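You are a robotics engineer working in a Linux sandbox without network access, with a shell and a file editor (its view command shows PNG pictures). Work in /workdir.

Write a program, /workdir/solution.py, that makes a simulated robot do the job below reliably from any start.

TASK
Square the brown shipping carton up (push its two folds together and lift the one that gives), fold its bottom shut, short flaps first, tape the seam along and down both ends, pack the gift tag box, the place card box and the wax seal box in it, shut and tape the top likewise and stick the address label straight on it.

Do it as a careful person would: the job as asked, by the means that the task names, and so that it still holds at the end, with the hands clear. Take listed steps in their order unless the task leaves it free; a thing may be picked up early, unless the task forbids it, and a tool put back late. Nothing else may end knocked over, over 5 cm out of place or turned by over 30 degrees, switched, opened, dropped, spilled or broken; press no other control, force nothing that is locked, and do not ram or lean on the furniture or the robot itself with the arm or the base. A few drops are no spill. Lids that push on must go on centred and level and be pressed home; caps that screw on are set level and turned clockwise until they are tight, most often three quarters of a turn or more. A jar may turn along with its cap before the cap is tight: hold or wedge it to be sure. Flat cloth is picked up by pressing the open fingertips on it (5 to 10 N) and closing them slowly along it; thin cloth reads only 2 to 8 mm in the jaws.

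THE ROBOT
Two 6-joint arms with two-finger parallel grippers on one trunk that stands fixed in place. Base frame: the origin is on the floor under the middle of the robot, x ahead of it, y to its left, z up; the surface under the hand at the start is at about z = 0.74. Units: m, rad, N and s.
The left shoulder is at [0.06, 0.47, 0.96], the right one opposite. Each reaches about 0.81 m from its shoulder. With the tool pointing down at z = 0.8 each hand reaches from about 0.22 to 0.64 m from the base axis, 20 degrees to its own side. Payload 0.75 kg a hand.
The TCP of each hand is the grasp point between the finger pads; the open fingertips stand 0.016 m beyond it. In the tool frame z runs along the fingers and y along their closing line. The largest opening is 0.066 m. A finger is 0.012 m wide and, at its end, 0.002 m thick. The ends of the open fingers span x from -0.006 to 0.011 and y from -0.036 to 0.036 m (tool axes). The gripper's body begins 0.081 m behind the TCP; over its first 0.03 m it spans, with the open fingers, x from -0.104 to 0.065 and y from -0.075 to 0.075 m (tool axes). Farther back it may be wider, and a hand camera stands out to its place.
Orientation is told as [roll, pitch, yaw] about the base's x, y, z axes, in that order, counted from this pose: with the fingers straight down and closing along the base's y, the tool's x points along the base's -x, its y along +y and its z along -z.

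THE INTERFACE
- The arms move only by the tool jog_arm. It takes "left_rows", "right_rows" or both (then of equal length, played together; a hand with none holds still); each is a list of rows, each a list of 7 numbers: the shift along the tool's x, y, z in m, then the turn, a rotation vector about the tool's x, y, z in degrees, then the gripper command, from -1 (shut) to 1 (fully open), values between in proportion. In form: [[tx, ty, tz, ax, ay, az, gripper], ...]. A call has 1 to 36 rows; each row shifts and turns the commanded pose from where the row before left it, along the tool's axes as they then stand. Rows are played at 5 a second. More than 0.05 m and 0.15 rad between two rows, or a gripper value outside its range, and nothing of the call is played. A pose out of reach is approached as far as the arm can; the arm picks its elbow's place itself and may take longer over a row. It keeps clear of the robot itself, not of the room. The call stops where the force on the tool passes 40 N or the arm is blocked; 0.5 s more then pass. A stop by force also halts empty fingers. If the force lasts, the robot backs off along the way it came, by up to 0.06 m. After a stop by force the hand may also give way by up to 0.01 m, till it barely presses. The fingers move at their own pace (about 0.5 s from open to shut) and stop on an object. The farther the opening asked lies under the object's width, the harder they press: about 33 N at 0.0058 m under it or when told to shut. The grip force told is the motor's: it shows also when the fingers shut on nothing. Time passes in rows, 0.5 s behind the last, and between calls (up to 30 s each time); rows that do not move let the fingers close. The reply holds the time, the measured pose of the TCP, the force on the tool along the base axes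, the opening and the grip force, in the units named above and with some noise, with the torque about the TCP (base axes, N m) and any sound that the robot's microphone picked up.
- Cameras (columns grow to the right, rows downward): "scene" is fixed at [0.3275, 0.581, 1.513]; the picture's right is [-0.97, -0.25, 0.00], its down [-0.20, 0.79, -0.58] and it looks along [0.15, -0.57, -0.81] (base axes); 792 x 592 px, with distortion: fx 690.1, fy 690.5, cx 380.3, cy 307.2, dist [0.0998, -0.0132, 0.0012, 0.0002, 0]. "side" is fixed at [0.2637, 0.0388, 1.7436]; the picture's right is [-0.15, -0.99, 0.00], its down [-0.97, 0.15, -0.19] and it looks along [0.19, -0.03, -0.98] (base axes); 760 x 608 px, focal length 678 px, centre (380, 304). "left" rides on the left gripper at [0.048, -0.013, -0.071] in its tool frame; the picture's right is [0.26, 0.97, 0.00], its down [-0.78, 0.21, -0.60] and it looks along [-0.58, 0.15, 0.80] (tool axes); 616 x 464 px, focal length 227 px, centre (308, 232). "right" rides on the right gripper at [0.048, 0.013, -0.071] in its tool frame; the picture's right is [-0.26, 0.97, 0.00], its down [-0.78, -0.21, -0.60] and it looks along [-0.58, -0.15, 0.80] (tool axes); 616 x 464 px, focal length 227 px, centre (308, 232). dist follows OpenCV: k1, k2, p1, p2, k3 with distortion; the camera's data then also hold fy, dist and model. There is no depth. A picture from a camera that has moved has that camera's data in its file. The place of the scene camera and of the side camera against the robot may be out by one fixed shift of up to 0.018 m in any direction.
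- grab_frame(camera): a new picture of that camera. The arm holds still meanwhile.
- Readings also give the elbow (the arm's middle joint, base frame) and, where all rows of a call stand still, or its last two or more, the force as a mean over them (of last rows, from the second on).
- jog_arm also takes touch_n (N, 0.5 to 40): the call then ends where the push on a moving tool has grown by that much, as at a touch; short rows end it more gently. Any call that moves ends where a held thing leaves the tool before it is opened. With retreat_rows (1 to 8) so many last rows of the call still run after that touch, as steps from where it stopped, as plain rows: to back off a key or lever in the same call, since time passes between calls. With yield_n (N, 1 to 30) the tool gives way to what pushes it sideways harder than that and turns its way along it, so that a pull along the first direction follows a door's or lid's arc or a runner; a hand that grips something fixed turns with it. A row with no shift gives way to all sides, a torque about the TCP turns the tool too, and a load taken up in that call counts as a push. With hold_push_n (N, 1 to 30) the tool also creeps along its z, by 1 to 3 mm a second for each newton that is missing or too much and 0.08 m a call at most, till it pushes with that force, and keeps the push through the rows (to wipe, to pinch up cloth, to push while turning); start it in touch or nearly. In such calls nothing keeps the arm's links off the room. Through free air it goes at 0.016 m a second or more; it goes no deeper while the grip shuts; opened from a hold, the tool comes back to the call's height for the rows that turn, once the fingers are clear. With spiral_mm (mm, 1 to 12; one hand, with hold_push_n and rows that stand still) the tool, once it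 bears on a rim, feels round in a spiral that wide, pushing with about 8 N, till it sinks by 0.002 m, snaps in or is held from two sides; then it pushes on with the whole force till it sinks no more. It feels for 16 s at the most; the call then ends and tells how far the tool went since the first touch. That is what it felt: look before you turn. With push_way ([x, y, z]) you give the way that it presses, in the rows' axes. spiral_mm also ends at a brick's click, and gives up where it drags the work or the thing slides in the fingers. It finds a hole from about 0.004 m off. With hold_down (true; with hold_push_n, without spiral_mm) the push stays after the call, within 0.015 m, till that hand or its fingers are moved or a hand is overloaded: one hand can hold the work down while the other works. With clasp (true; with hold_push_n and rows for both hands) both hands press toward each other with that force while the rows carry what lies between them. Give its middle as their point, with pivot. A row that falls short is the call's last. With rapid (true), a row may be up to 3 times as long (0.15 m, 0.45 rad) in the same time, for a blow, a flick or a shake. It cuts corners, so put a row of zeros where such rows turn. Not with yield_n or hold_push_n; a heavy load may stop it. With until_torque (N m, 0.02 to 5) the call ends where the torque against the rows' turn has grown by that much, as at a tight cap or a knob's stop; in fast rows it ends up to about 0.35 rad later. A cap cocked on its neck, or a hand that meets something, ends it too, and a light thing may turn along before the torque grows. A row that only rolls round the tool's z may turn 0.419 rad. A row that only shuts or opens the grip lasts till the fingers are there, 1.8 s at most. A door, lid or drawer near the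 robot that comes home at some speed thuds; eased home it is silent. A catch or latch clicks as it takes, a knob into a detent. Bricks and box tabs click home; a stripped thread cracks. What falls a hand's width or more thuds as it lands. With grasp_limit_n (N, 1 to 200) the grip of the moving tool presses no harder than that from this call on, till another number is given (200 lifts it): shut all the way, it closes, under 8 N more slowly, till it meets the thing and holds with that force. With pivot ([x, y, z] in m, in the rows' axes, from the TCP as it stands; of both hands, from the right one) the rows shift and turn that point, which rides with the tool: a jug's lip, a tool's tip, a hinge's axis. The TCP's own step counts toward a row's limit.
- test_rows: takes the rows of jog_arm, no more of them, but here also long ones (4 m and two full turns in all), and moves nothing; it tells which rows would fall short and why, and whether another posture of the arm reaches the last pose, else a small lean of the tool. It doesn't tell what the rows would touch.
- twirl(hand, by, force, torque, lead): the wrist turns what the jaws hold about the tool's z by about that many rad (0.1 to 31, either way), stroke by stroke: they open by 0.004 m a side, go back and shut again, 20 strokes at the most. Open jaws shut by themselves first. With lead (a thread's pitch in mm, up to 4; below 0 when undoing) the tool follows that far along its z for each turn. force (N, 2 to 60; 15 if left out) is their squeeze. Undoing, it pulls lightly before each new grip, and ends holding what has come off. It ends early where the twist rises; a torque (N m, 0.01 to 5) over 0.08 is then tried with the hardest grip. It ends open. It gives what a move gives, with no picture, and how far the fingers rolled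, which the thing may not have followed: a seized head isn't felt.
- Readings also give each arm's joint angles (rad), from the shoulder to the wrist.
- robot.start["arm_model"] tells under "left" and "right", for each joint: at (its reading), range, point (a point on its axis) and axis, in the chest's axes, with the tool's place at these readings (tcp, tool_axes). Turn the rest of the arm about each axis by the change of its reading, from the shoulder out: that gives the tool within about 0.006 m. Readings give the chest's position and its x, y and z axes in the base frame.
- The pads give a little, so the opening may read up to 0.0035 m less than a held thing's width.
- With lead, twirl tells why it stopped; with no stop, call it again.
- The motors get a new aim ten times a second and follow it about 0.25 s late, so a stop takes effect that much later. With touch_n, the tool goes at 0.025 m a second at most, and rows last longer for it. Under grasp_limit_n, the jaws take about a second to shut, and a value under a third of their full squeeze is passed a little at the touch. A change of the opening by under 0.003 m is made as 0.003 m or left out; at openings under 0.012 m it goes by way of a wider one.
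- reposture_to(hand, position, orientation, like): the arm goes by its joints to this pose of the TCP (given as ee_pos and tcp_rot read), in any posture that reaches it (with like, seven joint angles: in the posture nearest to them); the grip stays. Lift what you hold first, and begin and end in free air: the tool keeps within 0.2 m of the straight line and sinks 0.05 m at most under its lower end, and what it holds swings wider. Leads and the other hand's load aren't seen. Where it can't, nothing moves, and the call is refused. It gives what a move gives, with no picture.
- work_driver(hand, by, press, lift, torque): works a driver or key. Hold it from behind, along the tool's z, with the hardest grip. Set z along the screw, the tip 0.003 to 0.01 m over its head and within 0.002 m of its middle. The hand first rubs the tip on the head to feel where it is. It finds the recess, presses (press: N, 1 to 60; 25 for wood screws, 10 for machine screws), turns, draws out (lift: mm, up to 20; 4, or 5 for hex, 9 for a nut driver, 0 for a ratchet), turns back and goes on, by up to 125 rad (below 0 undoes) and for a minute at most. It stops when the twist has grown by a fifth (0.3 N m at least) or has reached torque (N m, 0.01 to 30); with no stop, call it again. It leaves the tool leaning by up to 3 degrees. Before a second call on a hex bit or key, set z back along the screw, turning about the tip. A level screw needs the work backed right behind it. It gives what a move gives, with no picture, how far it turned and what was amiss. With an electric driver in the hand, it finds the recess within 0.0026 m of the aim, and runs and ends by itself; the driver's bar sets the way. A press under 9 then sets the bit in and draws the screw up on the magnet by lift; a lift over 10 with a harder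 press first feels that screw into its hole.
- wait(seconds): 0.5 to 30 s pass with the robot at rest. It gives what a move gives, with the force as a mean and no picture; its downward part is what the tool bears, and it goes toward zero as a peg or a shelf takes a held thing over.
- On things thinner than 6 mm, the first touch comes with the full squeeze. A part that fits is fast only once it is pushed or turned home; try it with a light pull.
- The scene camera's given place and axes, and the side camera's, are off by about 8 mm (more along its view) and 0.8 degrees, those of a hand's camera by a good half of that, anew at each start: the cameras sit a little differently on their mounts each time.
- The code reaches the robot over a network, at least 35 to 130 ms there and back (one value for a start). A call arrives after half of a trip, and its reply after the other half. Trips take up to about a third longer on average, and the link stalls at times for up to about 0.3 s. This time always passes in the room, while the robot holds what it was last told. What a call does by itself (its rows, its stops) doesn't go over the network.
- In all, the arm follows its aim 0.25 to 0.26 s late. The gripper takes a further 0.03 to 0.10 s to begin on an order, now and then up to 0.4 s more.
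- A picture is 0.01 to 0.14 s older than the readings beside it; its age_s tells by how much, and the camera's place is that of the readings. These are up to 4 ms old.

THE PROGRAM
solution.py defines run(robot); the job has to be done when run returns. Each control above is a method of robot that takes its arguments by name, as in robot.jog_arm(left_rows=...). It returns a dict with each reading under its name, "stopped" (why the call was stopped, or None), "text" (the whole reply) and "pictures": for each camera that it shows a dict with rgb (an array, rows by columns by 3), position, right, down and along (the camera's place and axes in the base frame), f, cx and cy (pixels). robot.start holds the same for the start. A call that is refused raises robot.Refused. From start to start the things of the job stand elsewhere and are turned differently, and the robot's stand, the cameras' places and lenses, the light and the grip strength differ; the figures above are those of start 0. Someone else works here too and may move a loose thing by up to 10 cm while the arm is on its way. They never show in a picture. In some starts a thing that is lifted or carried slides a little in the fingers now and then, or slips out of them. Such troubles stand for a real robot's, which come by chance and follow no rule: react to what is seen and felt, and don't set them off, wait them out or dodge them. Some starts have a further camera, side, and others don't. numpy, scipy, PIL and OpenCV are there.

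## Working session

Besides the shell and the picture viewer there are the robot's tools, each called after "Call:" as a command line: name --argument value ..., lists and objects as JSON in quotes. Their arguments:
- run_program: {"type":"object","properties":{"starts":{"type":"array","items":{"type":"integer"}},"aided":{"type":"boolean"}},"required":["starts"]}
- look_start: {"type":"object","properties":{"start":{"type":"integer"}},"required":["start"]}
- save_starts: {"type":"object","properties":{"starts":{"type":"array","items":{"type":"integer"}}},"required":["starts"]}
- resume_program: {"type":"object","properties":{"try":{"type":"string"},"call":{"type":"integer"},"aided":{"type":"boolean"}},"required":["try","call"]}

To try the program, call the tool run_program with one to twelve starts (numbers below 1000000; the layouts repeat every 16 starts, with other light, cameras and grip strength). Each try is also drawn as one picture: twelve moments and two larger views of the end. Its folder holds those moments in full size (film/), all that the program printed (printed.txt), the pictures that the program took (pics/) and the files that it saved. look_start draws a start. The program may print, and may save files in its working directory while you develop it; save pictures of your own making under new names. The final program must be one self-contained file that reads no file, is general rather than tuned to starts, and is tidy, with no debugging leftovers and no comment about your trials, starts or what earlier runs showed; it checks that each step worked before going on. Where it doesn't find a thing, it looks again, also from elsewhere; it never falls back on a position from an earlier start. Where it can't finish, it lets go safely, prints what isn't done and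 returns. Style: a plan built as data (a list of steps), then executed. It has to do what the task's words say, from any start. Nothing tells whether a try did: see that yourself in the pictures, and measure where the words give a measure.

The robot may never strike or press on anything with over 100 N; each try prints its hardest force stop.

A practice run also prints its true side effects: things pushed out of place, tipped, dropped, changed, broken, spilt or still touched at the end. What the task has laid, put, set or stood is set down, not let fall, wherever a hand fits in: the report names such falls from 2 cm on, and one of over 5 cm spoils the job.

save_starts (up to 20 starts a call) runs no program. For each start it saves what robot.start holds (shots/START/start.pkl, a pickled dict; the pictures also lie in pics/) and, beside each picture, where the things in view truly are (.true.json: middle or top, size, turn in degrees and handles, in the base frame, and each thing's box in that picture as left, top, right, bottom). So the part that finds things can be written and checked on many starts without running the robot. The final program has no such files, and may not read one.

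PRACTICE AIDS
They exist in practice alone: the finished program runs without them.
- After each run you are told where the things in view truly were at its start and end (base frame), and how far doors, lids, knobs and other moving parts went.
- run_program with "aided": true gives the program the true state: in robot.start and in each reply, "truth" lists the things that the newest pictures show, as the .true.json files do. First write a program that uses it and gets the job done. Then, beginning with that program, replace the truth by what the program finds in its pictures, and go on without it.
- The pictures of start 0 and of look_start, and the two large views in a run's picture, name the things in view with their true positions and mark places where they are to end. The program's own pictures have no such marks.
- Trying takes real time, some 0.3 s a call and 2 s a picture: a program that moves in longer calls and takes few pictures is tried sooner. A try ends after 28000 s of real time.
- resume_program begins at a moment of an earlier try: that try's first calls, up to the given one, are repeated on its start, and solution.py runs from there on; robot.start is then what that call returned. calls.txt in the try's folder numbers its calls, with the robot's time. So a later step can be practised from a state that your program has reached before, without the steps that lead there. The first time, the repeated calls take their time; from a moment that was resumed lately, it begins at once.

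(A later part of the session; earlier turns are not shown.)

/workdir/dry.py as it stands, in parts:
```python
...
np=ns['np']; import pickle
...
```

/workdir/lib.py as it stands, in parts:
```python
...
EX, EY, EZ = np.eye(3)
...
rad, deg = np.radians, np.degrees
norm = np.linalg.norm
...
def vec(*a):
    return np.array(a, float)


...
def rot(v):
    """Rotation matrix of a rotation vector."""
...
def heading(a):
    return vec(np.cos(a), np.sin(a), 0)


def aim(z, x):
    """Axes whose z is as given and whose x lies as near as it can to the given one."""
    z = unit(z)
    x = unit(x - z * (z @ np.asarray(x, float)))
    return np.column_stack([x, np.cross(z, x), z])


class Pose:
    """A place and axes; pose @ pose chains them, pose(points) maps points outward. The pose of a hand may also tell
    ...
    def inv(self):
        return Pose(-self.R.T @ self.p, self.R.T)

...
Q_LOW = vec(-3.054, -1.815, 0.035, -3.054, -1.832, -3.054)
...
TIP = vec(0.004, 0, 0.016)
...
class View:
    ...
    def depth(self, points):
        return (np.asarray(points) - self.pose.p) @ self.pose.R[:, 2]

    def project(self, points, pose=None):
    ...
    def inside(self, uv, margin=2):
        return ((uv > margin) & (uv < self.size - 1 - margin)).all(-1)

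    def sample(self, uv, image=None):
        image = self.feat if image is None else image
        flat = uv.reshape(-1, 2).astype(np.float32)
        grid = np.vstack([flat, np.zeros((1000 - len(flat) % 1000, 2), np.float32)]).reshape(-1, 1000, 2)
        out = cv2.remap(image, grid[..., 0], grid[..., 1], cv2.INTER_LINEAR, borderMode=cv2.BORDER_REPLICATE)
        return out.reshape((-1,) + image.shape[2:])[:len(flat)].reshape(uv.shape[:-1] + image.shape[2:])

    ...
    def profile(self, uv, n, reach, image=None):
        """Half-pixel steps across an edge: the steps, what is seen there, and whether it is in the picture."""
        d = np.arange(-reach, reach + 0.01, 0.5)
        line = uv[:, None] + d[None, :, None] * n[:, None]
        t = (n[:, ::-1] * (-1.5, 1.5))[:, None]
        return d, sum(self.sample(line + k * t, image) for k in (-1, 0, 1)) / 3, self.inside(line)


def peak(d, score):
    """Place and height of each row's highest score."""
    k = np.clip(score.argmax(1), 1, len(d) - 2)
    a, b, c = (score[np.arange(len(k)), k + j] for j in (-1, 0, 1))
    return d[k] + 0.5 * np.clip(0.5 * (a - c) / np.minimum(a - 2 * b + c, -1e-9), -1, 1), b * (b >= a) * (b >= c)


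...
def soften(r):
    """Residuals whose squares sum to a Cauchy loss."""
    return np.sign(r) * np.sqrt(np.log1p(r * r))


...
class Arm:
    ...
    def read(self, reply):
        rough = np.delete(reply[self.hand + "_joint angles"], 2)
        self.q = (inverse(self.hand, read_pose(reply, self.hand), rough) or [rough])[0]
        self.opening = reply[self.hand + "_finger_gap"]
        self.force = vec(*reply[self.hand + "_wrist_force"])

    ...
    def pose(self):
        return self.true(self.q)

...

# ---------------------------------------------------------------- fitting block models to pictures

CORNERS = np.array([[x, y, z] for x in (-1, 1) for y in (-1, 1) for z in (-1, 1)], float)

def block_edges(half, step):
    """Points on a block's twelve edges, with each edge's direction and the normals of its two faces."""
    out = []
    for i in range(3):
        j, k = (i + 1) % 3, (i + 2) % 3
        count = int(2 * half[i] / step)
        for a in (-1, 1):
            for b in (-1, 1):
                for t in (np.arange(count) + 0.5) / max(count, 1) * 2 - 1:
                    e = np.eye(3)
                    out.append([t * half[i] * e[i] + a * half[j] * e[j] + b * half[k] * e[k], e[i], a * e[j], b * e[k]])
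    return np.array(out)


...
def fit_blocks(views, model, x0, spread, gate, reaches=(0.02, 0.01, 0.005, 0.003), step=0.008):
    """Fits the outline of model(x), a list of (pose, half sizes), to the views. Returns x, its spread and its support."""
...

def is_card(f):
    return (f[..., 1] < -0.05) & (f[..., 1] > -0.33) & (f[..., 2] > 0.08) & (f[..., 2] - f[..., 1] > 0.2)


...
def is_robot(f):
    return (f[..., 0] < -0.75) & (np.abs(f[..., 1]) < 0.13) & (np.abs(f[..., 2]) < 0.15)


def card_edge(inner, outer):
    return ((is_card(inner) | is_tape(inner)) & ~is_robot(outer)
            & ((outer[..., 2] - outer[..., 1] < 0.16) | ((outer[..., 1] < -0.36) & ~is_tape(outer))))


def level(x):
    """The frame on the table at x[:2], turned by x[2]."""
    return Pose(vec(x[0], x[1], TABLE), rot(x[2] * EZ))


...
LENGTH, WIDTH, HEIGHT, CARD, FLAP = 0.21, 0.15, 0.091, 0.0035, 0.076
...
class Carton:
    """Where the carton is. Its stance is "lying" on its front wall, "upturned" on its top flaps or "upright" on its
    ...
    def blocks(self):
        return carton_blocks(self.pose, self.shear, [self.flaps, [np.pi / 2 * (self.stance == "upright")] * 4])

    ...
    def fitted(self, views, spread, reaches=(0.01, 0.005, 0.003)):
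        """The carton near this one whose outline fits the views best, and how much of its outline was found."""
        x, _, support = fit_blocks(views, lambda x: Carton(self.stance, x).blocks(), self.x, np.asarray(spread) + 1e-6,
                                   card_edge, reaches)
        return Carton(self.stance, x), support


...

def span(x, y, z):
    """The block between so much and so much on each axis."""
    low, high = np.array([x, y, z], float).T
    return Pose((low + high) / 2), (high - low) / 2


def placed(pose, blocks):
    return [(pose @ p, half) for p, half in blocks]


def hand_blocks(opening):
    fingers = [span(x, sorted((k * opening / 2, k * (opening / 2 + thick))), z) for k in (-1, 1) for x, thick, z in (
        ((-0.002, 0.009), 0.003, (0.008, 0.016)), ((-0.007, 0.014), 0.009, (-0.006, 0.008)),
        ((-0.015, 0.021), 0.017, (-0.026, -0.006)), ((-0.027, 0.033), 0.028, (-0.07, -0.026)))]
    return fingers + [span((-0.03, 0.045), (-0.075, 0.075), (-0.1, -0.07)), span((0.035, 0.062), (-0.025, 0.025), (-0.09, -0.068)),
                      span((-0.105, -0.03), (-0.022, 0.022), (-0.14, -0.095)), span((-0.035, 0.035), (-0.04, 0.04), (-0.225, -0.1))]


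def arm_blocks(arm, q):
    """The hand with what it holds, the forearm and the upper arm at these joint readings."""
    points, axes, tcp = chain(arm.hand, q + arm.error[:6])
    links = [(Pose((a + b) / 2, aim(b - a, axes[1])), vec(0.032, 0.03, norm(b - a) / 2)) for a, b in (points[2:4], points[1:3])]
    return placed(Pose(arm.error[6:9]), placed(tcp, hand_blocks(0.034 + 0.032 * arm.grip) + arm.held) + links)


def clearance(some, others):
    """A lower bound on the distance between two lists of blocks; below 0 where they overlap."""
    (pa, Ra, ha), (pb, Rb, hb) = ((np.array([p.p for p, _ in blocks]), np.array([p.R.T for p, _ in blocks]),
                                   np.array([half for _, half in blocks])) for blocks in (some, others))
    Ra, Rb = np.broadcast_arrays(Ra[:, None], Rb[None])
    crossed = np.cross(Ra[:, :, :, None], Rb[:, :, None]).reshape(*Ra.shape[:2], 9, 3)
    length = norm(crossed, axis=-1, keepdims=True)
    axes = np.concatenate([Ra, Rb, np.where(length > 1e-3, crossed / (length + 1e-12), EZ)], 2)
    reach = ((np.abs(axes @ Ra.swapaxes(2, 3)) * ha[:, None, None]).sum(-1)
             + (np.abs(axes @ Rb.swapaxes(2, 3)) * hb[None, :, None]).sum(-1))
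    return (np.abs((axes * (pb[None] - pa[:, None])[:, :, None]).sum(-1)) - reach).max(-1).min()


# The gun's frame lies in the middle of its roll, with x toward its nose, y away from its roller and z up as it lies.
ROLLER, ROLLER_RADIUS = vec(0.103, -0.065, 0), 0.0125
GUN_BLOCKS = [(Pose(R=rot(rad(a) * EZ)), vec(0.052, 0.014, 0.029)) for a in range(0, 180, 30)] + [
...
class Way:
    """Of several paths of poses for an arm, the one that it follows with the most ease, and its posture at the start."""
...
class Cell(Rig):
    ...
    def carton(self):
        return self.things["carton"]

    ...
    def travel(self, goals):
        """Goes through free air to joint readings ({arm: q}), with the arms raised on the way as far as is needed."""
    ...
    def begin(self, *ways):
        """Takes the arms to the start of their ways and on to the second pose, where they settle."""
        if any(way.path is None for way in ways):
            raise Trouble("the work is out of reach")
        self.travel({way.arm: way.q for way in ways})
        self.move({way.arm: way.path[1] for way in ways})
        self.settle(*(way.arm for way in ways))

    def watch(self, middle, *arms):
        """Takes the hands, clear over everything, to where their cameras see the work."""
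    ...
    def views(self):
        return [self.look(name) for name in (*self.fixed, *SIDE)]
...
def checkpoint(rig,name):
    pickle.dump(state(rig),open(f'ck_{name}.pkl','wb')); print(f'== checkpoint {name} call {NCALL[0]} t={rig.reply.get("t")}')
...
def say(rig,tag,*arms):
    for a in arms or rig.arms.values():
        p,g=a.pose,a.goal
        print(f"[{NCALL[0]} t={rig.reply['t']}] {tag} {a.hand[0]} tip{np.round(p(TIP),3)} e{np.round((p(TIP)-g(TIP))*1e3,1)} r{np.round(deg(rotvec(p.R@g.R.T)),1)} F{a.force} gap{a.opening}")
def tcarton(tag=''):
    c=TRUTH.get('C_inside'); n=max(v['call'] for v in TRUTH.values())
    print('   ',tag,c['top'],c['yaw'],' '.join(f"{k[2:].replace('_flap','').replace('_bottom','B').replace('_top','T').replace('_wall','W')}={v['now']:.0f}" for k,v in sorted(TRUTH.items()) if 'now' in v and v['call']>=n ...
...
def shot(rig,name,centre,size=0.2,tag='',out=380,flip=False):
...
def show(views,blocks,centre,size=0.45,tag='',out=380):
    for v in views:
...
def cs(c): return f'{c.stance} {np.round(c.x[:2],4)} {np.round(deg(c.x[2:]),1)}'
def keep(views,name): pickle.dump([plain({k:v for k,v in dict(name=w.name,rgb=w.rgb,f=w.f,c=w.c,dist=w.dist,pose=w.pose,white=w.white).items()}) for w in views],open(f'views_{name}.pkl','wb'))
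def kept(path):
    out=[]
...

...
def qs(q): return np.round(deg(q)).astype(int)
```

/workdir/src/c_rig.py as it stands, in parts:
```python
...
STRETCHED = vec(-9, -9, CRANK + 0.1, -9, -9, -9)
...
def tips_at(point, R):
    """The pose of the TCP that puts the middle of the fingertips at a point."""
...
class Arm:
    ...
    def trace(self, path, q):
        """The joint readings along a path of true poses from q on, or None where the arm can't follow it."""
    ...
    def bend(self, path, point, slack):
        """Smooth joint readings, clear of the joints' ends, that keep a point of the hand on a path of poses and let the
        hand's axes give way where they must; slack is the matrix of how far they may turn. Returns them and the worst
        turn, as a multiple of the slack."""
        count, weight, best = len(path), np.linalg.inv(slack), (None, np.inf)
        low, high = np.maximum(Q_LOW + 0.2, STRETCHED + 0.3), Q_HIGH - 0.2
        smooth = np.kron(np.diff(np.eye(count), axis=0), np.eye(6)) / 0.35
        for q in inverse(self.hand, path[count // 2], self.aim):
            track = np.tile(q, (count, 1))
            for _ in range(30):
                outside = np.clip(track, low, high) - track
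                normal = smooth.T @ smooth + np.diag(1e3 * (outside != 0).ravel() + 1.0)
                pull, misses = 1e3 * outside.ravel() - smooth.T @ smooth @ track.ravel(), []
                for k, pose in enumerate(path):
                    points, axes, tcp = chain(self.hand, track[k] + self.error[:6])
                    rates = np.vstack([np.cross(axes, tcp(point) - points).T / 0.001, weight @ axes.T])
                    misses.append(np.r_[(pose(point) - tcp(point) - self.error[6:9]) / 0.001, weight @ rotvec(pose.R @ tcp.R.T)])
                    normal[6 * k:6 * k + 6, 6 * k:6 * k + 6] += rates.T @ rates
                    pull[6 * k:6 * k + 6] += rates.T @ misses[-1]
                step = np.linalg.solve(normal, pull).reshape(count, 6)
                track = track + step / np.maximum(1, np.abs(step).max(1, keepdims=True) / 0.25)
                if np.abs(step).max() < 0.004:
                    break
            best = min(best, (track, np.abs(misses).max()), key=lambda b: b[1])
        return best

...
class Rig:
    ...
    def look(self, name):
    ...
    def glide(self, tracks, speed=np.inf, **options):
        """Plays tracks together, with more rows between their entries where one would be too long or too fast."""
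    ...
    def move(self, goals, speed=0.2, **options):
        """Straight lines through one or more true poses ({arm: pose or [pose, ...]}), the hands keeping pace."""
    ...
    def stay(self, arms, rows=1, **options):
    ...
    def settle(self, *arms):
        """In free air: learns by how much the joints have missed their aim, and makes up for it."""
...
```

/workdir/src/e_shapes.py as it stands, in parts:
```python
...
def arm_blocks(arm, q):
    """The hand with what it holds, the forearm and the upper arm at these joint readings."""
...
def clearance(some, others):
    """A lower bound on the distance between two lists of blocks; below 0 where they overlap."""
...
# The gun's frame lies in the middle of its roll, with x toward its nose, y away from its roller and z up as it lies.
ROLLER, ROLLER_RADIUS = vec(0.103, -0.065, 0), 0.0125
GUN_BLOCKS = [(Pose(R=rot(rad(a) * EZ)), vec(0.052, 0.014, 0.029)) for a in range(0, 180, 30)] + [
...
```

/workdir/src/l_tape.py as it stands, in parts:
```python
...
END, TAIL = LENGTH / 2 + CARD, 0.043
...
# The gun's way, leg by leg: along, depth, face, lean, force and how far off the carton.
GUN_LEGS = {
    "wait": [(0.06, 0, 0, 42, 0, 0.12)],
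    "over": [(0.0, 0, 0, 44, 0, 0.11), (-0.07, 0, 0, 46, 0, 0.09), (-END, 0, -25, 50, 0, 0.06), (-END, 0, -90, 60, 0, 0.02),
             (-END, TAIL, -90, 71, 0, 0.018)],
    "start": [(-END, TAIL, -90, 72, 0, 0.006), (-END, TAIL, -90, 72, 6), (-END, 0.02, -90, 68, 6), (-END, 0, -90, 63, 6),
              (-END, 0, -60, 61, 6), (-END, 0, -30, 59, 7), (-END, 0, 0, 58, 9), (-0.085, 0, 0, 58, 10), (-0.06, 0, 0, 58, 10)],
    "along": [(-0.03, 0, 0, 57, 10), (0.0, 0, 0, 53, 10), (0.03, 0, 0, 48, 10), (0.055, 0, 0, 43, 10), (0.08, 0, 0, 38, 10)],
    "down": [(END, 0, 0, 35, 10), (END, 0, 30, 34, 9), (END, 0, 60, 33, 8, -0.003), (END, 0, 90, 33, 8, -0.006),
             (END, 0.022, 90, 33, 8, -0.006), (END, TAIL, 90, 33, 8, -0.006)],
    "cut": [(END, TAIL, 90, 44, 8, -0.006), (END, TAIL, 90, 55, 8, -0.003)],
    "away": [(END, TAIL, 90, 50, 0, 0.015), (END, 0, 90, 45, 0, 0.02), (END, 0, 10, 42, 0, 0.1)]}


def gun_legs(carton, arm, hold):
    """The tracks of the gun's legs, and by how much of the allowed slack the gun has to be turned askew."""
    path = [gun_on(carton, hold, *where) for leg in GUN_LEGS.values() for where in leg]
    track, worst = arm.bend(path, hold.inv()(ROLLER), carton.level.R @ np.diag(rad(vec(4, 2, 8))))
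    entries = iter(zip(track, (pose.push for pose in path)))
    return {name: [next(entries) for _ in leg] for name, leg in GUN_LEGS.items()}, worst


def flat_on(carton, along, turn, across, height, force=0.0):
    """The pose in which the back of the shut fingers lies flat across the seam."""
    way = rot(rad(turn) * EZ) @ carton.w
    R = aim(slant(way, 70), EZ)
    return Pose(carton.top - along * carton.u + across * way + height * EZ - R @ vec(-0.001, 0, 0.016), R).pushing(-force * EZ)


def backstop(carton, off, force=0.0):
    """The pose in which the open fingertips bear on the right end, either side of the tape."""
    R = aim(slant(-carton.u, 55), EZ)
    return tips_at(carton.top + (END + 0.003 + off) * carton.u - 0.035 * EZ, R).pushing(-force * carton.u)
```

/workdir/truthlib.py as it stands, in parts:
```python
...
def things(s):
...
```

View /workdir/v/a.png

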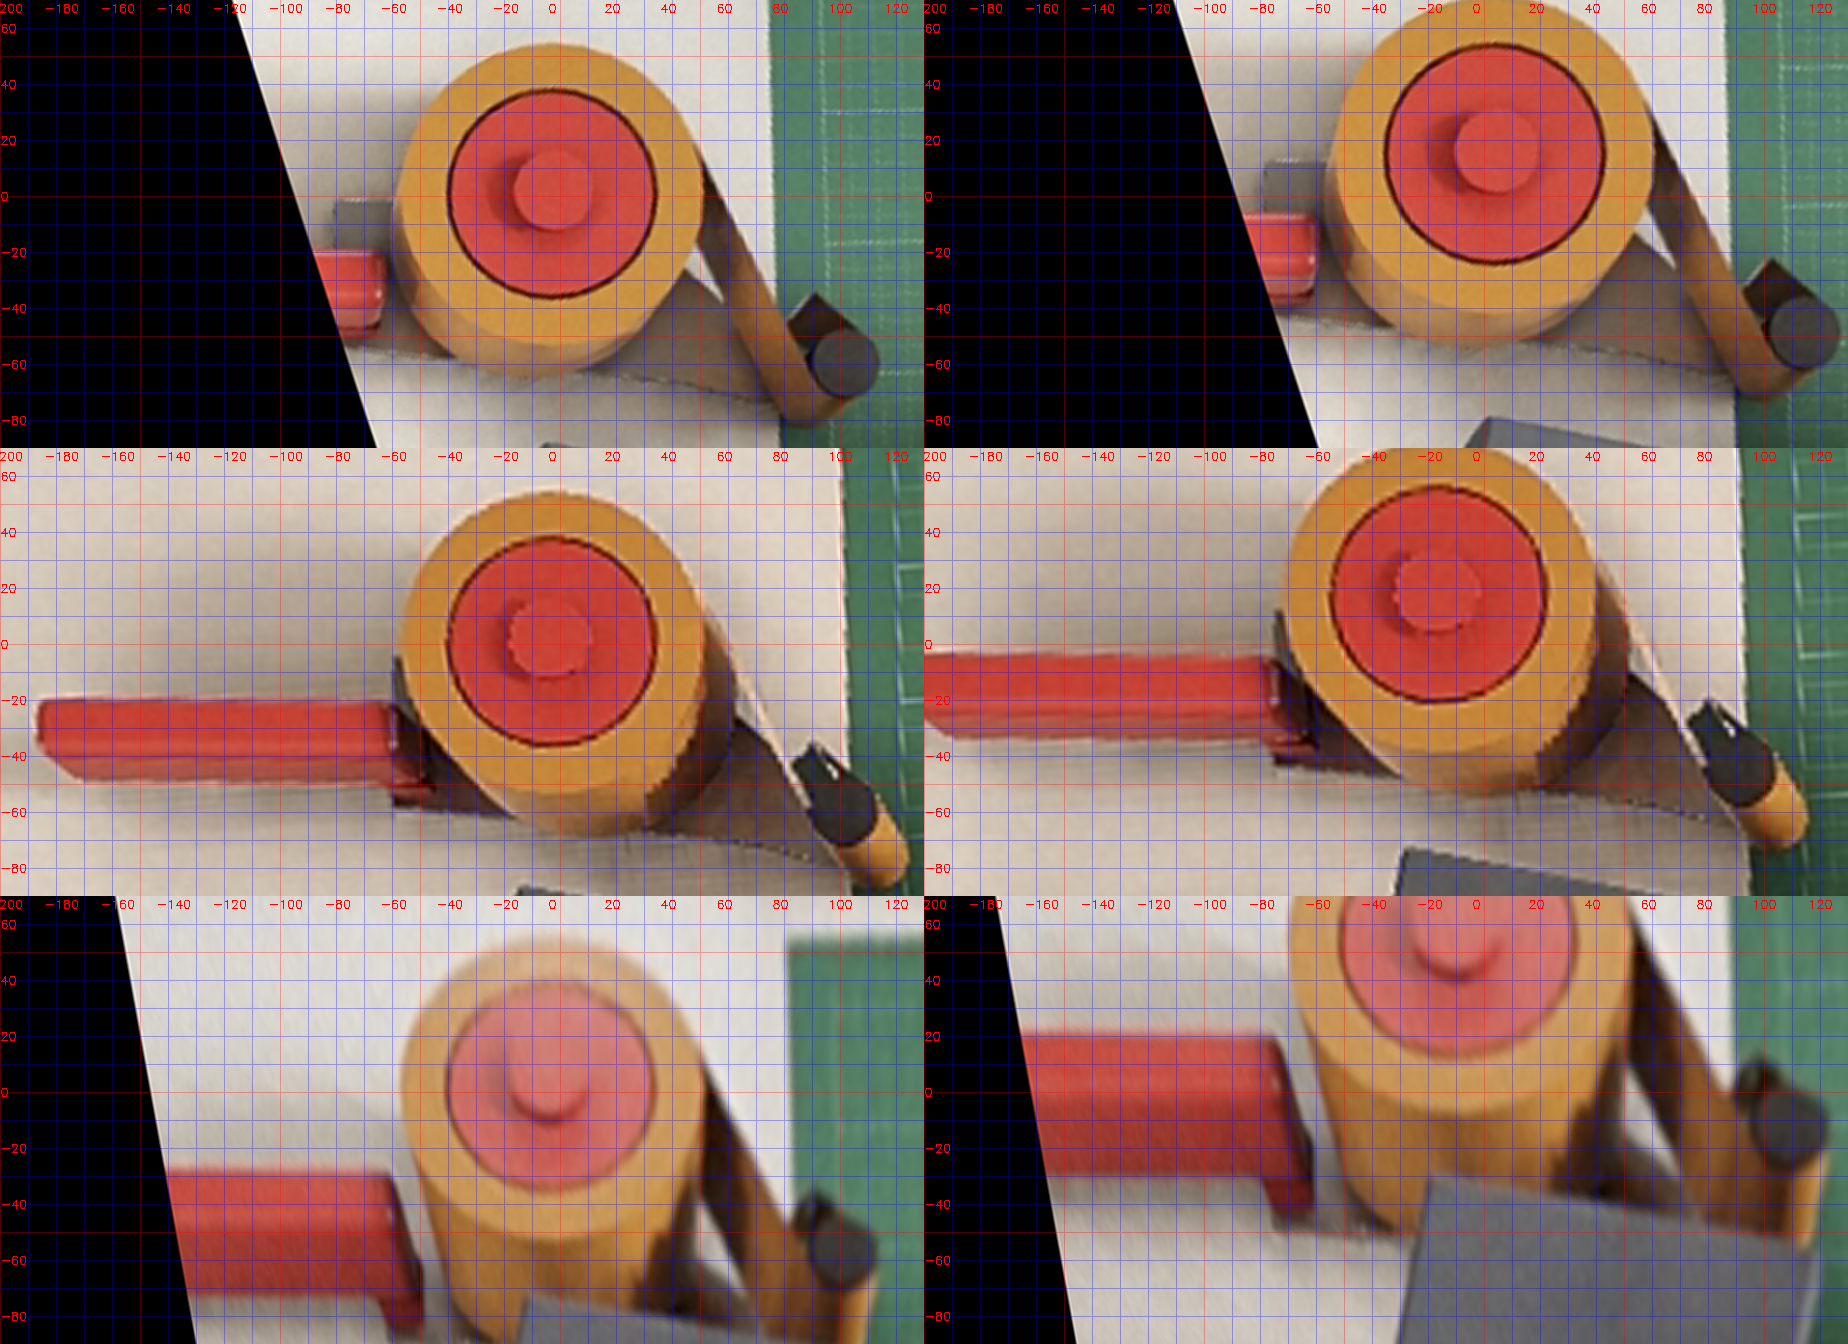

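View /workdir/v/b.png

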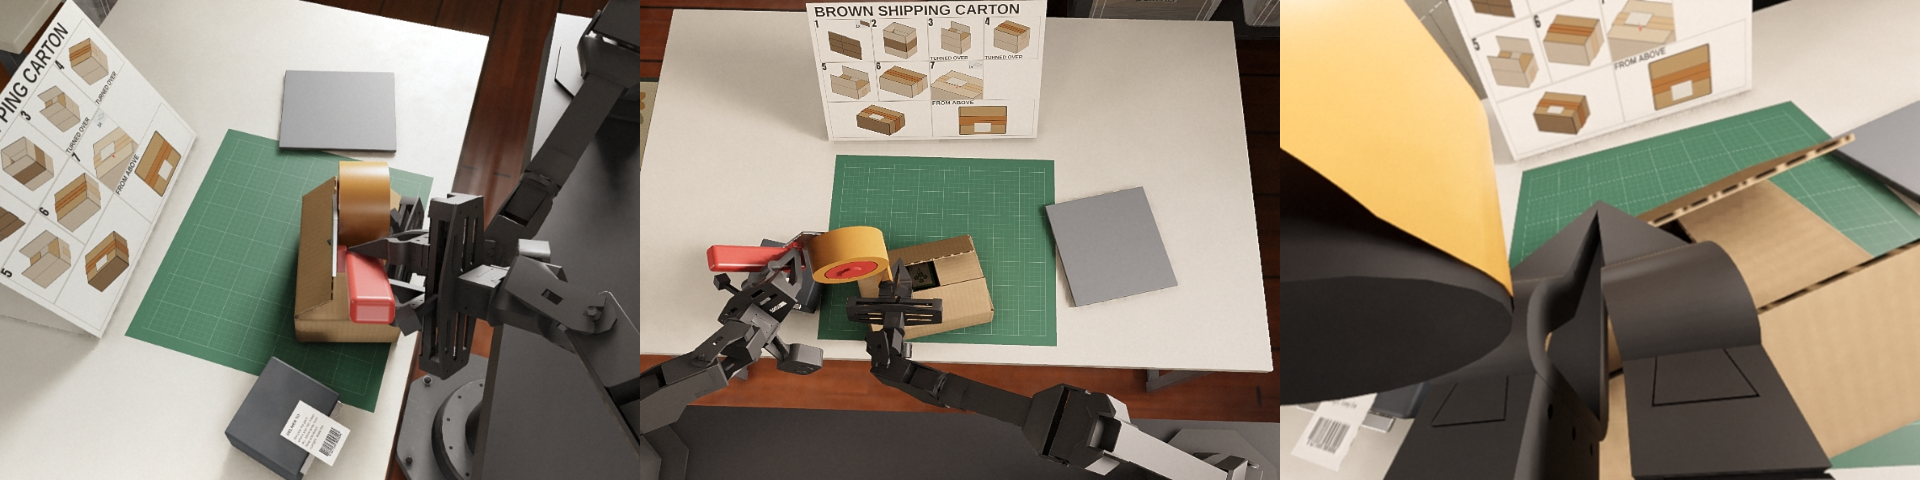

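```bash
cd /workdir && python3 - <<'E'
s=open('src/d_models.py').read()
a=s.index('def block_edges'); b=s.index('def is_card')
s=s[:a]+'''def span(x, y, z):
    """The block, a pose and half sizes, between so much and so much on each axis."""
    low, high = np.array([x, y, z], float).T
    return Pose((low + high) / 2), (high - low) / 2


def placed(pose, blocks):
    return [(pose @ p, half) for p, half in blocks]


def corners(blocks):
    return [pose(CORNERS * half) for pose, half in blocks]


def drum(radius, *heights):
    """The corners of a disc or a cylinder about the z axis."""
    return np.array([radius * heading(a) + z * EZ for z in heights for a in np.arange(0, 2 * np.pi, np.pi / 16)])


def outline(view, solids, step):
    """Points on the outline that convex solids show together. Each lies between two of their corners, counted through
    all solids: returns these, how far between them, and the place and the outward normal in the picture."""
    mask, ends, parts, first = np.zeros(view.rgb.shape[:2], np.uint8), [np.zeros((0, 2), int)], [np.zeros(0)], 0
    for solid in solids:
        if view.depth(solid).min() > 0.005:
            uv = np.float32(np.clip(view.project(solid), -4000, 4000))
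            hull = cv2.convexHull(uv, returnPoints=False)[:, 0]
            cv2.fillConvexPoly(mask, np.int32(uv[hull] * 16), 1, shift=4)
            hull = np.r_[hull, hull[0]]
            way = np.r_[0, np.cumsum(norm(np.diff(solid[hull], axis=0), axis=1))]
            edge, part = np.divmod(np.interp(np.arange(step / 2, way[-1], step), way, np.arange(len(hull))), 1)
            ends.append(first + np.column_stack([hull[edge.astype(int)], hull[edge.astype(int) + 1]]))
            parts.append(part)
        first += len(solid)
    ends, parts, points = np.vstack(ends), np.concatenate(parts)[:, None], np.vstack(solids)
    a, b = points[ends[:, 0]], points[ends[:, 1]]
    uv = view.project(a + parts * (b - a))
    along = view.project(a + (parts + 0.01) * (b - a)) - uv
    n = along[:, ::-1] * (1, -1) / (norm(along, axis=1, keepdims=True) + 1e-12)
    free = view.inside(uv, 4) & (view.sample(uv + 2 * n, mask) == 0) & (view.sample(uv + 4 * n, mask) == 0)
    return ends[free], parts[free], uv[free], n[free]


def edge_marks(view, uv, n, reach, gate):
    """Which of these edge points are found in the picture, and where. gate(inner, outer) tells an edge by its colours."""
    d, f, seen = view.profile(uv, n, reach + 2.5, view.stack)
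    good = gate(f[:, :-10, :3], f[:, 10:, :3]) & seen[:, :-10] & seen[:, 10:]
    slope = norm(f[:, 6:-4, 3:] - f[:, 4:-6, 3:], axis=-1)
    off, height = peak(d[5:-5], slope * good / (1 + (d[5:-5] / (1.5 * reach)) ** 2))
    return height > 5, uv + off[:, None] * n


def fit_outline(views, model, x0, spread, reaches=(0.02, 0.01, 0.005, 0.003), step=0.008):
    """Fits model(x), a list of (gate, convex solids), to the views. Returns x and the share of its outline that was found."""
    x, spread, marks = np.array(x0, float), np.asarray(spread) + 1e-6, []

    def misses(x):
        points = [np.vstack(solids) for _, solids in model(x)]
        return np.concatenate([((view.project(points[k][ends[:, 0]] * (1 - parts) + points[k][ends[:, 1]] * parts) - uv) * n).sum(1) / px
                               for view, k, ends, parts, uv, n, px in marks])

    for reach in reaches:
        marks, offered = [], 0
        for k, (gate, solids) in enumerate(model(x)):
            for view in views:
                ends, parts, uv, n = outline(view, solids, step)
                if len(ends):
                    px = float(np.clip(round(reach * view.f[0] / np.median(view.depth(np.vstack(solids)[ends[:, 0]]))), 2, 30))
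                    found, uv = edge_marks(view, uv, n, px, gate)
                    marks.append((view, k, ends[found], parts[found], uv[found], n[found], max(0.6, px / 5)))
                    offered += len(ends)
        if sum(len(mark[2]) for mark in marks) < 8:
            return np.array(x0, float), 0.0
        x = x0 + least_squares(lambda y: np.r_[0.6 * soften(misses(x0 + y * spread)), y], (x - x0) / spread, max_nfev=15).x * spread
    return x, np.sum(np.abs(misses(x)) < 1.5) / offered


'''+s[b:]
s=s.replace('''        x, _, support = fit_blocks(views, lambda x: Carton(self.stance, x).blocks(), self.x, np.asarray(spread) + 1e-6,
                                   card_edge, reaches)''','''        x, support = fit_outline(views, lambda x: [(card_edge, corners(Carton(self.stance, x).blocks()))], self.x, spread, reaches)''')
s=s.replace('# ---------------------------------------------------------------- fitting block models to pictures','# ---------------------------------------------------------------- fitting models to pictures')
open('src/d_models.py','w').write(s)
s=open('src/e_shapes.py').read()
a=s.index('def span'); b=s.index('def hand_blocks')
s=s[:a]+s[b:]
open('src/e_shapes.py','w').write(s)
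E
./mk && cat > t.py <<'E'
exec(open('lib.py').read())
import glob
for f in sorted(glob.glob('runs/*/views_*.pkl')): print(f,end=' ')
V=kept('runs/059_start15/views_top.pkl')
t=time.time(); c,s=Carton('upright',np.r_[0.41,0.01,rad(-77),rad(90),rad(vec(45,88,45,88))]).fitted(V,np.r_[0.01,0.01,0.1,0.05,[0.1]*4]); print(cs(c),s,time.time()-t)
Rg=rot(rad(-91.5)*EZ); G=Pose(vec(0.58,0.33,0.769)+Rg@vec(0.0335,0.0095,0)+vec(0.0055,-0.003,0),Rg)
for v in V[:3]:
    for n,p in dict(hub=(0.0,0.025,0.025),roll=(0,0.045,0.025),handle=(-0.1,-0.027,0.015),hside=(-0.1,-0.038,0),rside=(0,-0.053,0.01),roller=(0.104,-0.06,0.025)).items():
        print(v.name,n,np.round(v.sample(v.project(G(p))[None],v.stack)[0,:3],2),end='; ')
    print()
E
python3 t.py
```

```text
runs/033_start15/views_slant.pkl runs/033_start15/views_square.pkl runs/034_start15/views_stand.pkl runs/046_start15/views_taped.pkl runs/048_start15/views_upright.pkl runs/053_start15/views_tipped.pkl runs/053_start15/views_upright.pkl runs/056_start15/views_short.pkl runs/057_start15/views_short.pkl runs/057_start15/views_shut.pkl runs/058_start15/views_shut.pkl runs/059_start15/views_shut.pkl runs/060_start15/views_held.pkl Traceback (most recent call last):
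  File "/workdir/t.py", line 4, in <module>
    V=kept('runs/059_start15/views_top.pkl')
  File "<string>", line 1180, in kept
FileNotFoundError: [Errno 2] No such file or directory: 'runs/059_start15/views_top.pkl'
```

```bash
cd /workdir && sed -i 's/views_top/views_shut/; /^for f in sorted/d' t.py && python3 t.py
```

```text
upright [0.413  0.0061] [-75.3  92.5  42.9  84.4  44.5  85.6] 0.7639198218262806 0.22323203086853027
scene hub [-0.71 -0.88  0.11]; scene roll [-0.54 -0.3   0.68]; scene handle [-0.42 -0.53  0.04]; scene hside [-0.64 -0.85  0.11]; scene rside [-0.6  -0.26  0.32]; scene roller [-1.14 -0.05  0.03]; 
side hub [-0.78 -0.95  0.11]; side roll [-0.58 -0.32  0.73]; side handle [-0.76 -0.93  0.12]; side hside [-0.72 -0.59  0.1 ]; side rside [-0.66 -0.29  0.35]; side roller [-1.31 -0.02  0.02]; 
left hub [-0.49 -0.43  0.05]; left roll [-0.37 -0.18  0.2 ]; left handle [-0.82 -0.81  0.12]; left hside [-1.13 -0.89  0.13]; left rside [-1.12 -0.4   0.56]; left roller [-1.36 -0.07  0.04]; 
```

```bash
cd /workdir && python3 - <<'E'
s=open('src/d_models.py').read()
s=s.replace('''def card_edge(''','''def is_red(f):
    return (f[..., 1] < -0.33) & (f[..., 2] < -0.4 * f[..., 1]) & (f[..., 2] > -0.08)


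def is_amber(f):
    return (f[..., 1] < -0.15) & (f[..., 2] > 0.28) & (f[..., 2] > -1.1 * f[..., 1])


def red_edge(inner, outer):
    return is_red(inner) & ~is_red(outer) & ~is_robot(outer)


def amber_edge(inner, outer):
    return is_amber(inner) & (outer[..., 2] - outer[..., 1] < 0.6 * (inner[..., 2] - inner[..., 1])) & ~is_robot(outer)


def card_edge(''')
open('src/d_models.py','w').write(s)
E
./mk && cat > t.py <<'E'
exec(open('lib.py').read())
def model(x):
    G=level(x)+0.029*EZ
    return [(red_edge,[G(drum(x[3],x[4]))]),(red_edge,corners(placed(G,[span(x[5:7],x[7:9],x[9:11])]))),(amber_edge,[G(drum(x[11],-0.025,x[4]))])]
for f in ('059_start15/views_shut','046_start15/views_taped','033_start15/views_square','053_start15/views_upright'):
    V=kept(f'runs/{f}.pkl')
    x,s=fit_outline(V,model,np.r_[0.594,0.293,rad(-91),0.0365,0.025,-0.184,-0.058,-0.038,-0.016,-0.015,0.015,0.0535],np.r_[0.01,0.01,0.02,[0.003]*9],step=0.005)
    print(np.round(x[:2],4),round(deg(x[2]),1),np.round(x[3:]*1e3,1),round(s,2))
E
python3 t.py
```

```text
[0.5938 0.2934] -92.0 [  38.    25.8 -186.6  -59.3  -37.2  -17.8  -12.9   15.1   53.8] 0.61
[0.5939 0.2934] -92.0 [  38.1   25.4 -186.3  -59.3  -37.4  -17.7  -13.    14.    53.8] 0.66
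[0.5946 0.2947] -90.6 [  38.1   26.1 -186.4  -59.5  -37.7  -17.9  -12.    14.9   53.6] 0.65
[0.5938 0.2934] -92.0 [  38.    25.7 -186.3  -59.3  -37.4  -17.8  -12.4   14.8   53.8] 0.67
```

```bash
cd /workdir && python3 - <<'E'
s=open('src/e_shapes.py').read()
a=s.index('ROLLER, ROLLER_RADIUS')
s=s[:a]+'''ROLLER, ROLLER_RADIUS = vec(0.104, -0.06, 0), 0.0125
HANDLE = span((-0.186, -0.059), (-0.0375, -0.0178), (-0.0135, 0.0135))
GUN_BLOCKS = [(Pose(R=rot(rad(a) * EZ)), vec(0.052, 0.014, 0.029)) for a in range(0, 180, 30)] + [
    HANDLE, (Pose((0.025, -0.032, 0), rot(rad(-7.3) * EZ)), vec(0.08, 0.02, 0.029)), (Pose(ROLLER), vec(0.012, 0.012, 0.029))]
GUN_PARTS = [(red_edge, drum(0.038, 0.0255)), (red_edge, corners([HANDLE])[0]), (amber_edge, drum(0.0538, -0.0255, 0.0255))]
GUN_HOLD = tips_at(vec(-0.072, -0.0276, -0.0155), aim(vec(np.sin(rad(42)), 0, -np.cos(rad(42))), -EX))


def gun_model(pose):
    return [(gate, [pose(solid)]) for gate, solid in GUN_PARTS]
'''
open('src/e_shapes.py','w').write(s)
s=open('src/c_rig.py').read()
s=s.replace('np.maximum(Q_LOW + 0.2, STRETCHED + 0.3)','np.maximum(Q_LOW + 0.2, STRETCHED + 0.48)')
open('src/c_rig.py','w').write(s)
s=open('src/l_tape.py').read()
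a=s.index('GUN_LEGS = {'); b=s.index('def gun_legs')
s=s[:a]+'''GUN_LEGS = {
    "wait": [(0.13, 0, 0, 42, 0, 0.13)],
    "over": [(0.02, 0, 0, 44, 0, 0.12), (-0.07, 0, 0, 46, 0, 0.09), (-END, 0, -25, 50, 0, 0.05), (-END, 0, -90, 58, 0, 0.014),
             (-END, TAIL, -90, 67, 0, 0.012)],
    "start": [(-END, TAIL, -90, 68, 0), (-END, TAIL, -90, 68, 6), (-END, 0.02, -90, 65, 6), (-END, 0, -90, 60, 6),
              (-END, 0, -60, 59, 6), (-END, 0, -30, 58, 7), (-END, 0, 0, 57, 9), (-0.085, 0, 0, 57, 10), (-0.06, 0, 0, 57, 10)],
    "along": [(-0.03, 0, 0, 56, 10), (0.0, 0, 0, 53, 10), (0.03, 0, 0, 48, 10), (0.055, 0, 0, 44, 10), (0.08, 0, 0, 40, 10)],
    "down": [(END, 0, 0, 37, 10), (END, 0, 30, 36, 9), (END, 0, 60, 36, 8), (END, 0, 90, 36, 8), (END, 0.022, 90, 36, 8),
             (END, TAIL, 90, 36, 8)],
    "cut": [(END, TAIL, 90, 46, 8), (END, TAIL, 90, 56, 8)],
    "away": [(END, TAIL, 90, 50, 0, 0.015), (END, 0, 90, 45, 0, 0.02), (END, 0, 10, 42, 0, 0.1)]}


'''+s[b:]
s=s.replace('''def backstop(''','''def shutting_path(carton, along, turn):
    """The fingers come down flat on both long flaps, and go with the far one's edge till both are shut."""
    first = min(carton.flaps[2], rad(70))
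    path = [flat_on(carton, along, turn, 0.014 + FLAP * (1 - np.sin(a)), FLAP * np.cos(a), 14 * (a - first) / (np.pi / 2 - first))
            for a in np.linspace(first, np.pi / 2, 5)]
    return [path[0] + (0.04 * EZ - 0.06 * carton.w), path[0] + 0.018 * EZ] + path


def backstop(''')
s=s.replace('across * way + height','across * carton.w + height')
open('src/l_tape.py','w').write(s)
E
cat > e.py <<'E'
RESUME=(60,380)
def gun_err(cell,tag,H):
    g=TRUTH['red_tape_gun']; L=cell.left; P=L.pose@H.inv(); off=vec(0.0055,-0.003,0); c=cell.carton
    def loc(p): return np.round(c.level.R.T@(p-c.top)*1e3).astype(int)
    e1=P.R.T@(vec(*g['centre'])+off-P((-0.0335,-0.0095,0)))
    print(f'[{NCALL[0]}] {tag} roller',loc(P(ROLLER)),'miss',np.round(c.level.R.T@L.miss*1e3),'err',np.round(e1*1e3),'skew',g['yaw']-round(deg(c.x[2])),g['tilt'],'F',L.force,'q',qs(L.q),'C',TRUTH['C_inside']['top'][:2],TRUTH['C_inside']['yaw'])
def main(cell):
    L,R=cell.left,cell.right; c=cell.carton; H=GUN_HOLD; G=level((0.5938,0.2934,rad(-92)))+0.029*EZ
    L.point=H.inv()(ROLLER); L.held=placed(H.inv(),GUN_BLOCKS)
    legs,worst=gun_legs(c,L,H); print('worst',worst)
    near=[arm_blocks(L,q) for q,_ in legs['over'][-3:]+legs['start'][::2]]
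    ways=[(Way(R,[shutting_path(c,along,turn)]),along,turn) for along in (0.015,0.035,0.055) for turn in (-15,0,15)]
    def room(w): return -1 if w.path is None else min(0.02,min(clearance(b,arm_blocks(R,R.trace(w.path,w.q)[-1])) for b in near))+0.05*w.ease
    holder,along,turn=max(ways,key=lambda w:room(w[0])); print('holder',along,turn,room(holder),holder.ease)
    cell.travel({L:legs['wait'][0][0]}); gun_err(cell,'wait',H)
    V=[cell.look(n) for n in ('scene','side','right')]; keep(V,'wait'); P=L.pose@H.inv()
    for vs in (V,V[:1],V[1:2],V[2:]):
        x,s=fit_outline(vs,lambda x:gun_model(P@Pose(x[:3],rot(x[3:]))),np.zeros(6),[0.004]*3+[0.03]*3,step=0.005); print('in hand',np.round(x[:3]*1e3,1),np.round(deg(x[3:]),1),round(s,2))
    cell.begin(holder); R.point=vec(-0.008,0,-0.002)
    cell.move({R:holder.path[2:]},0.05); say(cell,'hold',R); tcarton()
    V=[cell.look(n) for n in ('scene','side','right')]; keep(V,'held')
    c,s=Carton(c.stance,np.r_[c.x[:4],[np.pi/2]*4]).fitted(V,np.r_[0.01,0.01,0.05,0.01,[0.0]*4]); print(cs(c),s)
    if not os.environ.get('DRY'): cell.things['carton']=c
    c=cell.carton; show(V,c.blocks(),c.top,0.35,'held')
    legs,worst=gun_legs(c,L,H); print('worst',worst)
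    cell.glide({L:legs['over'][:-2]},0.15); cell.settle(L); cell.glide({L:legs['over'][-2:]},0.08); gun_err(cell,'beside',H)
    cell.glide({L:legs['start'][:2]},0.03); gun_err(cell,'wall',H)
    cell.glide({L:legs['start'][2:]},0.035); gun_err(cell,'top',H); tcarton()
    cell.move({R:[flat_on(c,along,turn,*p) for p in ((0.012,0,3),(-0.042,0,3),(-0.042,0,8))]},0.08)
    cell.glide({L:legs['along']},0.05); gun_err(cell,'along',H)
    cell.move({R:R.goal+0.04*EZ},0.1); R.point=TIP; R.grip=1
    stop=Way(R,[[backstop(c,0.04)+0.07*EZ,backstop(c,0.015),backstop(c,0,3)]]); cell.begin(stop); cell.move({R:stop.path[2]},0.04); say(cell,'stop',R)
    q=R.aim; back=[(q,-f*c.u) for f in (3,5,7,8,8,8)]
    cell.glide({L:legs['down'][:4],R:back[:4]},0.03); gun_err(cell,'corner',H)
    cell.glide({L:legs['down'][4:]},0.03); gun_err(cell,'down',H); say(cell,'stop',R); shot(cell,'scene',c.top-0.1*c.u,0.25,'down')
    cell.glide({L:legs['cut']},0.06); gun_err(cell,'cut',H)
    cell.glide({L:legs['away'][:1],R:[(q,0*EZ)]},0.06); cell.glide({L:legs['away'][1:]},0.12); cell.move({R:stop.path[1::-1]})
    shot(cell,'right',c.top+0.1*c.u,0.25,'right end',flip=True); shot(cell,'scene',c.top-0.1*c.u,0.25,'left end')
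    back=Way(L,[[G@H+0.2*EZ,G@H+0.03*EZ,G@H]]); cell.begin(back); L.load=(0,np.zeros(3)); cell.move({L:G@H},0.05)
    L.grip=0.4; cell.stay([L],4); L.held=[]; L.point=TIP; cell.move({L:G@H+0.12*EZ}); L.grip=1
    cell.watch(c.top); V=cell.views(); keep(V,'taped'); show(V,[],c.top,0.35,'end'); print(TRUTH['red_tape_gun']); tcarton(); checkpoint(cell,'taped')
E
./mk e.py && python3 dry.py -v 2>&1 | cut -c1-150 | grep -v "^    "
```

```text
worst 0.6640756228049631
holder 0.035 0 0.03432326628533882 0.2864653257067764
[380] wait roller [-130    0  143] miss [-0.  0. -0.] err [  56. -141. -258.] skew -16.0 1 F [0. 0. 0.] q [ 57 -28 125 -58  44 -52] C [0.407, 0.009] -
in hand [0. 0. 0.] [0. 0. 0.] 0.0
in hand [0. 0. 0.] [0. 0. 0.] 0.0
in hand [0. 0. 0.] [0. 0. 0.] 0.0
in hand [0. 0. 0.] [0. 0. 0.] 0.0
[380 t=13.6] hold r tip[0.419 0.044 0.839] e[-0. -0. -0.] r[-0. -0.  0.] F[0. 0. 0.] gap0.02
upright [0.4174 0.0173] [-75.6  92.5  90.   90.   90.   90. ] 0.012269938650306749
worst 0.6640756228049631
[380] beside roller [133   0 -43] miss [0. 0. 0.] err [-184. -361. -226.] skew -16.0 1 F [0. 0. 0.] q [ 67  49  45 -49  63 -76] C [0.407, 0.009] -75.0
[380] wall roller [121   0 -43] miss [ 0.  0. -0.] err [-172. -352. -235.] skew -16.0 1 F [0. 0. 0.] q [ 67  49  45 -48  65 -77] C [0.407, 0.009] -75.
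[380] top roller [60  0 12] miss [0. 0. 0.] err [-138. -260. -250.] skew -16.0 1 F [0. 0. 0.] q [ 66  22  85 -59  52 -54] C [0.407, 0.009] -75.0
[380] along roller [-80   0  13] miss [ 0. -0.  0.] err [ -76.  -77. -254.] skew -16.0 1 F [0. 0. 0.] q [ 58  -9 138 -99  36   0] C [0.407, 0.009] -75
[380 t=40.0] stop r tip[ 0.441 -0.102  0.8  ] e[-0. -0.  0.] r[ 0. -0.  0.] F[0. 0. 0.] gap0.02
[380] corner roller [-121    0    0] miss [-0.  0. -0.] err [ -50.  -28. -254.] skew -16.0 1 F [0. 0. 0.] q [  54  -14  151 -119   37   22] C [0.407, 
[380] down roller [-121    0  -43] miss [-0.  0.  0.] err [ -67.   20. -259.] skew -16.0 1 F [0. 0. 0.] q [  58   -4  151 -117   44   30] C [0.407, 0.
[380 t=45.0] stop r tip[ 0.441 -0.102  0.8  ] e[-0. -0.  0.] r[ 0. -0.  0.] F[0. 0. 0.] gap0.02
[380] cut roller [-121    0  -43] miss [-0.  0.  0.] err [ -88.  -89. -247.] skew -16.0 1 F [0. 0. 0.] q [ 58  -5 137 -93  36 -17] C [0.407, 0.009] -7
{'name': 'red tape gun', 'centre': [0.583, 0.329, 0.964], 'size': [0.307, 0.125, 0.058], 'yaw': -91.0, 'tilt': 1, 'foot_top_z': [0.934, 0.994], 'handl
== checkpoint taped call 380 t=69.8
dry ok, t= 69.8
```

Call:
resume_program --try "060_start15" --call 380 --aided true

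```text
start 15: the program ran to its end; ended at 635 s after 43 calls; force stops 0; side effects: none; picture: runs/061_start15/film.png
truly, at the start (base frame, m): brown shipping carton middle [0.482, 0.034, 0.742], turned -87.0 degrees; gift tag box middle [0.605, -0.354, 0.764], turned -165.0 degrees; brown shipping carton inside top [0.443, 0.032, 0.818], turned -87.0 degrees; place card box middle [0.462, -0.381, 0.763], turned -165.0 degrees; wax seal box middle [0.513, -0.29, 0.766], turned -165.0 degrees; address label middle [0.383, 0.266, 0.815], turned -103.0 degrees; brown shipping carton left bottom flap middle [0.401, 0.06, 0.748], turned to 0.0 degrees (shut 90.0, open 0.0); brown shipping carton front bottom flap middle [0.399, 0.029, 0.742], turned to 0.0 degrees (shut 90.0, open 0.0); brown shipping carton left wall middle [0.481, 0.064, 0.748], turned to 2.0 degrees (shut 90.0, open 0.0); label feeder middle [0.427, 0.256, 0.777], turned -103.0 degrees; brown shipping carton back bottom flap middle [0.406, -0.12, 0.751], turned to 0.0 degrees (shut 90.0, open 0.0); brown shipping carton left top flap middle [0.561, 0.068, 0.748], turned to 0.0 degrees (shut 90.0, open 0.0); brown shipping carton front top flap middle [0.566, 0.038, 0.742], turned to 0.0 degrees (shut 90.0, open 0.0); brown shipping carton back wall middle [0.49, -0.116, 0.751], turned to 178.0 degrees (shut 90.0, open 0.0); brown shipping carton back top flap middle [0.574, -0.112, 0.751], turned to 0.0 degrees (shut 90.0, open 0.0); red tape gun middle [0.58, 0.33, 0.769], turned -90.0 degrees
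truly, at the end (base frame, m): brown shipping carton middle [0.473, 0.041, 0.787], turned -77.0 degrees; address label middle [0.383, 0.266, 0.815], turned -103.0 degrees; brown shipping carton left top flap middle [0.385, 0.088, 0.829], turned to 90.0 degrees (shut 90.0, open 0.0); brown shipping carton left wall middle [0.375, 0.125, 0.787], turned to 87.5 degrees (shut 90.0, open 0.0); brown shipping carton right top flap middle [0.413, -0.046, 0.829], turned to 90.0 degrees (shut 90.0, open 0.0); brown shipping carton back top flap middle [0.362, 0.009, 0.833], turned to 90.3 degrees (shut 90.0, open 0.0); label feeder middle [0.427, 0.256, 0.777], turned -103.0 degrees; brown shipping carton front top flap middle [0.436, 0.033, 0.833], turned to 90.3 degrees (shut 90.0, open 0.0); brown shipping carton right wall middle [0.423, -0.083, 0.787], turned to 87.5 degrees (shut 90.0, open 0.0); brown shipping carton back wall middle [0.325, 0.0, 0.787], turned to 92.5 degrees (shut 90.0, open 0.0); order board middle [0.525, -0.344, 0.744], turned -165.0 degrees
truly, parts that move: brown shipping carton left bottom flap turns from 90 (shut) to 0 (open) degrees: 0 at the start, 0 to 0 on the way, 0 at the end; brown shipping carton front bottom flap turns from 90 (shut) to 0 (open) degrees: 0 at the start, 0 to 90 on the way, 90 at the end; brown shipping carton left wall turns from 90 (shut) to 0 (open) degrees: 2 at the start, 2 to 87.5 on the way, 87.5 at the end; brown shipping carton back bottom flap turns from 90 (shut) to 0 (open) degrees: 0 at the start, 0 to 90.1 on the way, 90.1 at the end; brown shipping carton left top flap turns from 90 (shut) to 0 (open) degrees: 0 at the start, 0 to 90 on the way, 90 at the end; brown shipping carton front top flap turns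 from 90 (shut) to 0 (open) degrees: 0 at the start, 0 to 90.3 on the way, 90.3 at the end; brown shipping carton back wall turns from 90 (shut) to 0 (open) degrees: 178 at the start, 92.5 to 178 on the way, 92.5 at the end; brown shipping carton back top flap turns from 90 (shut) to 0 (open) degrees: 0 at the start, 0 to 90.3 on the way, 90.3 at the end
```

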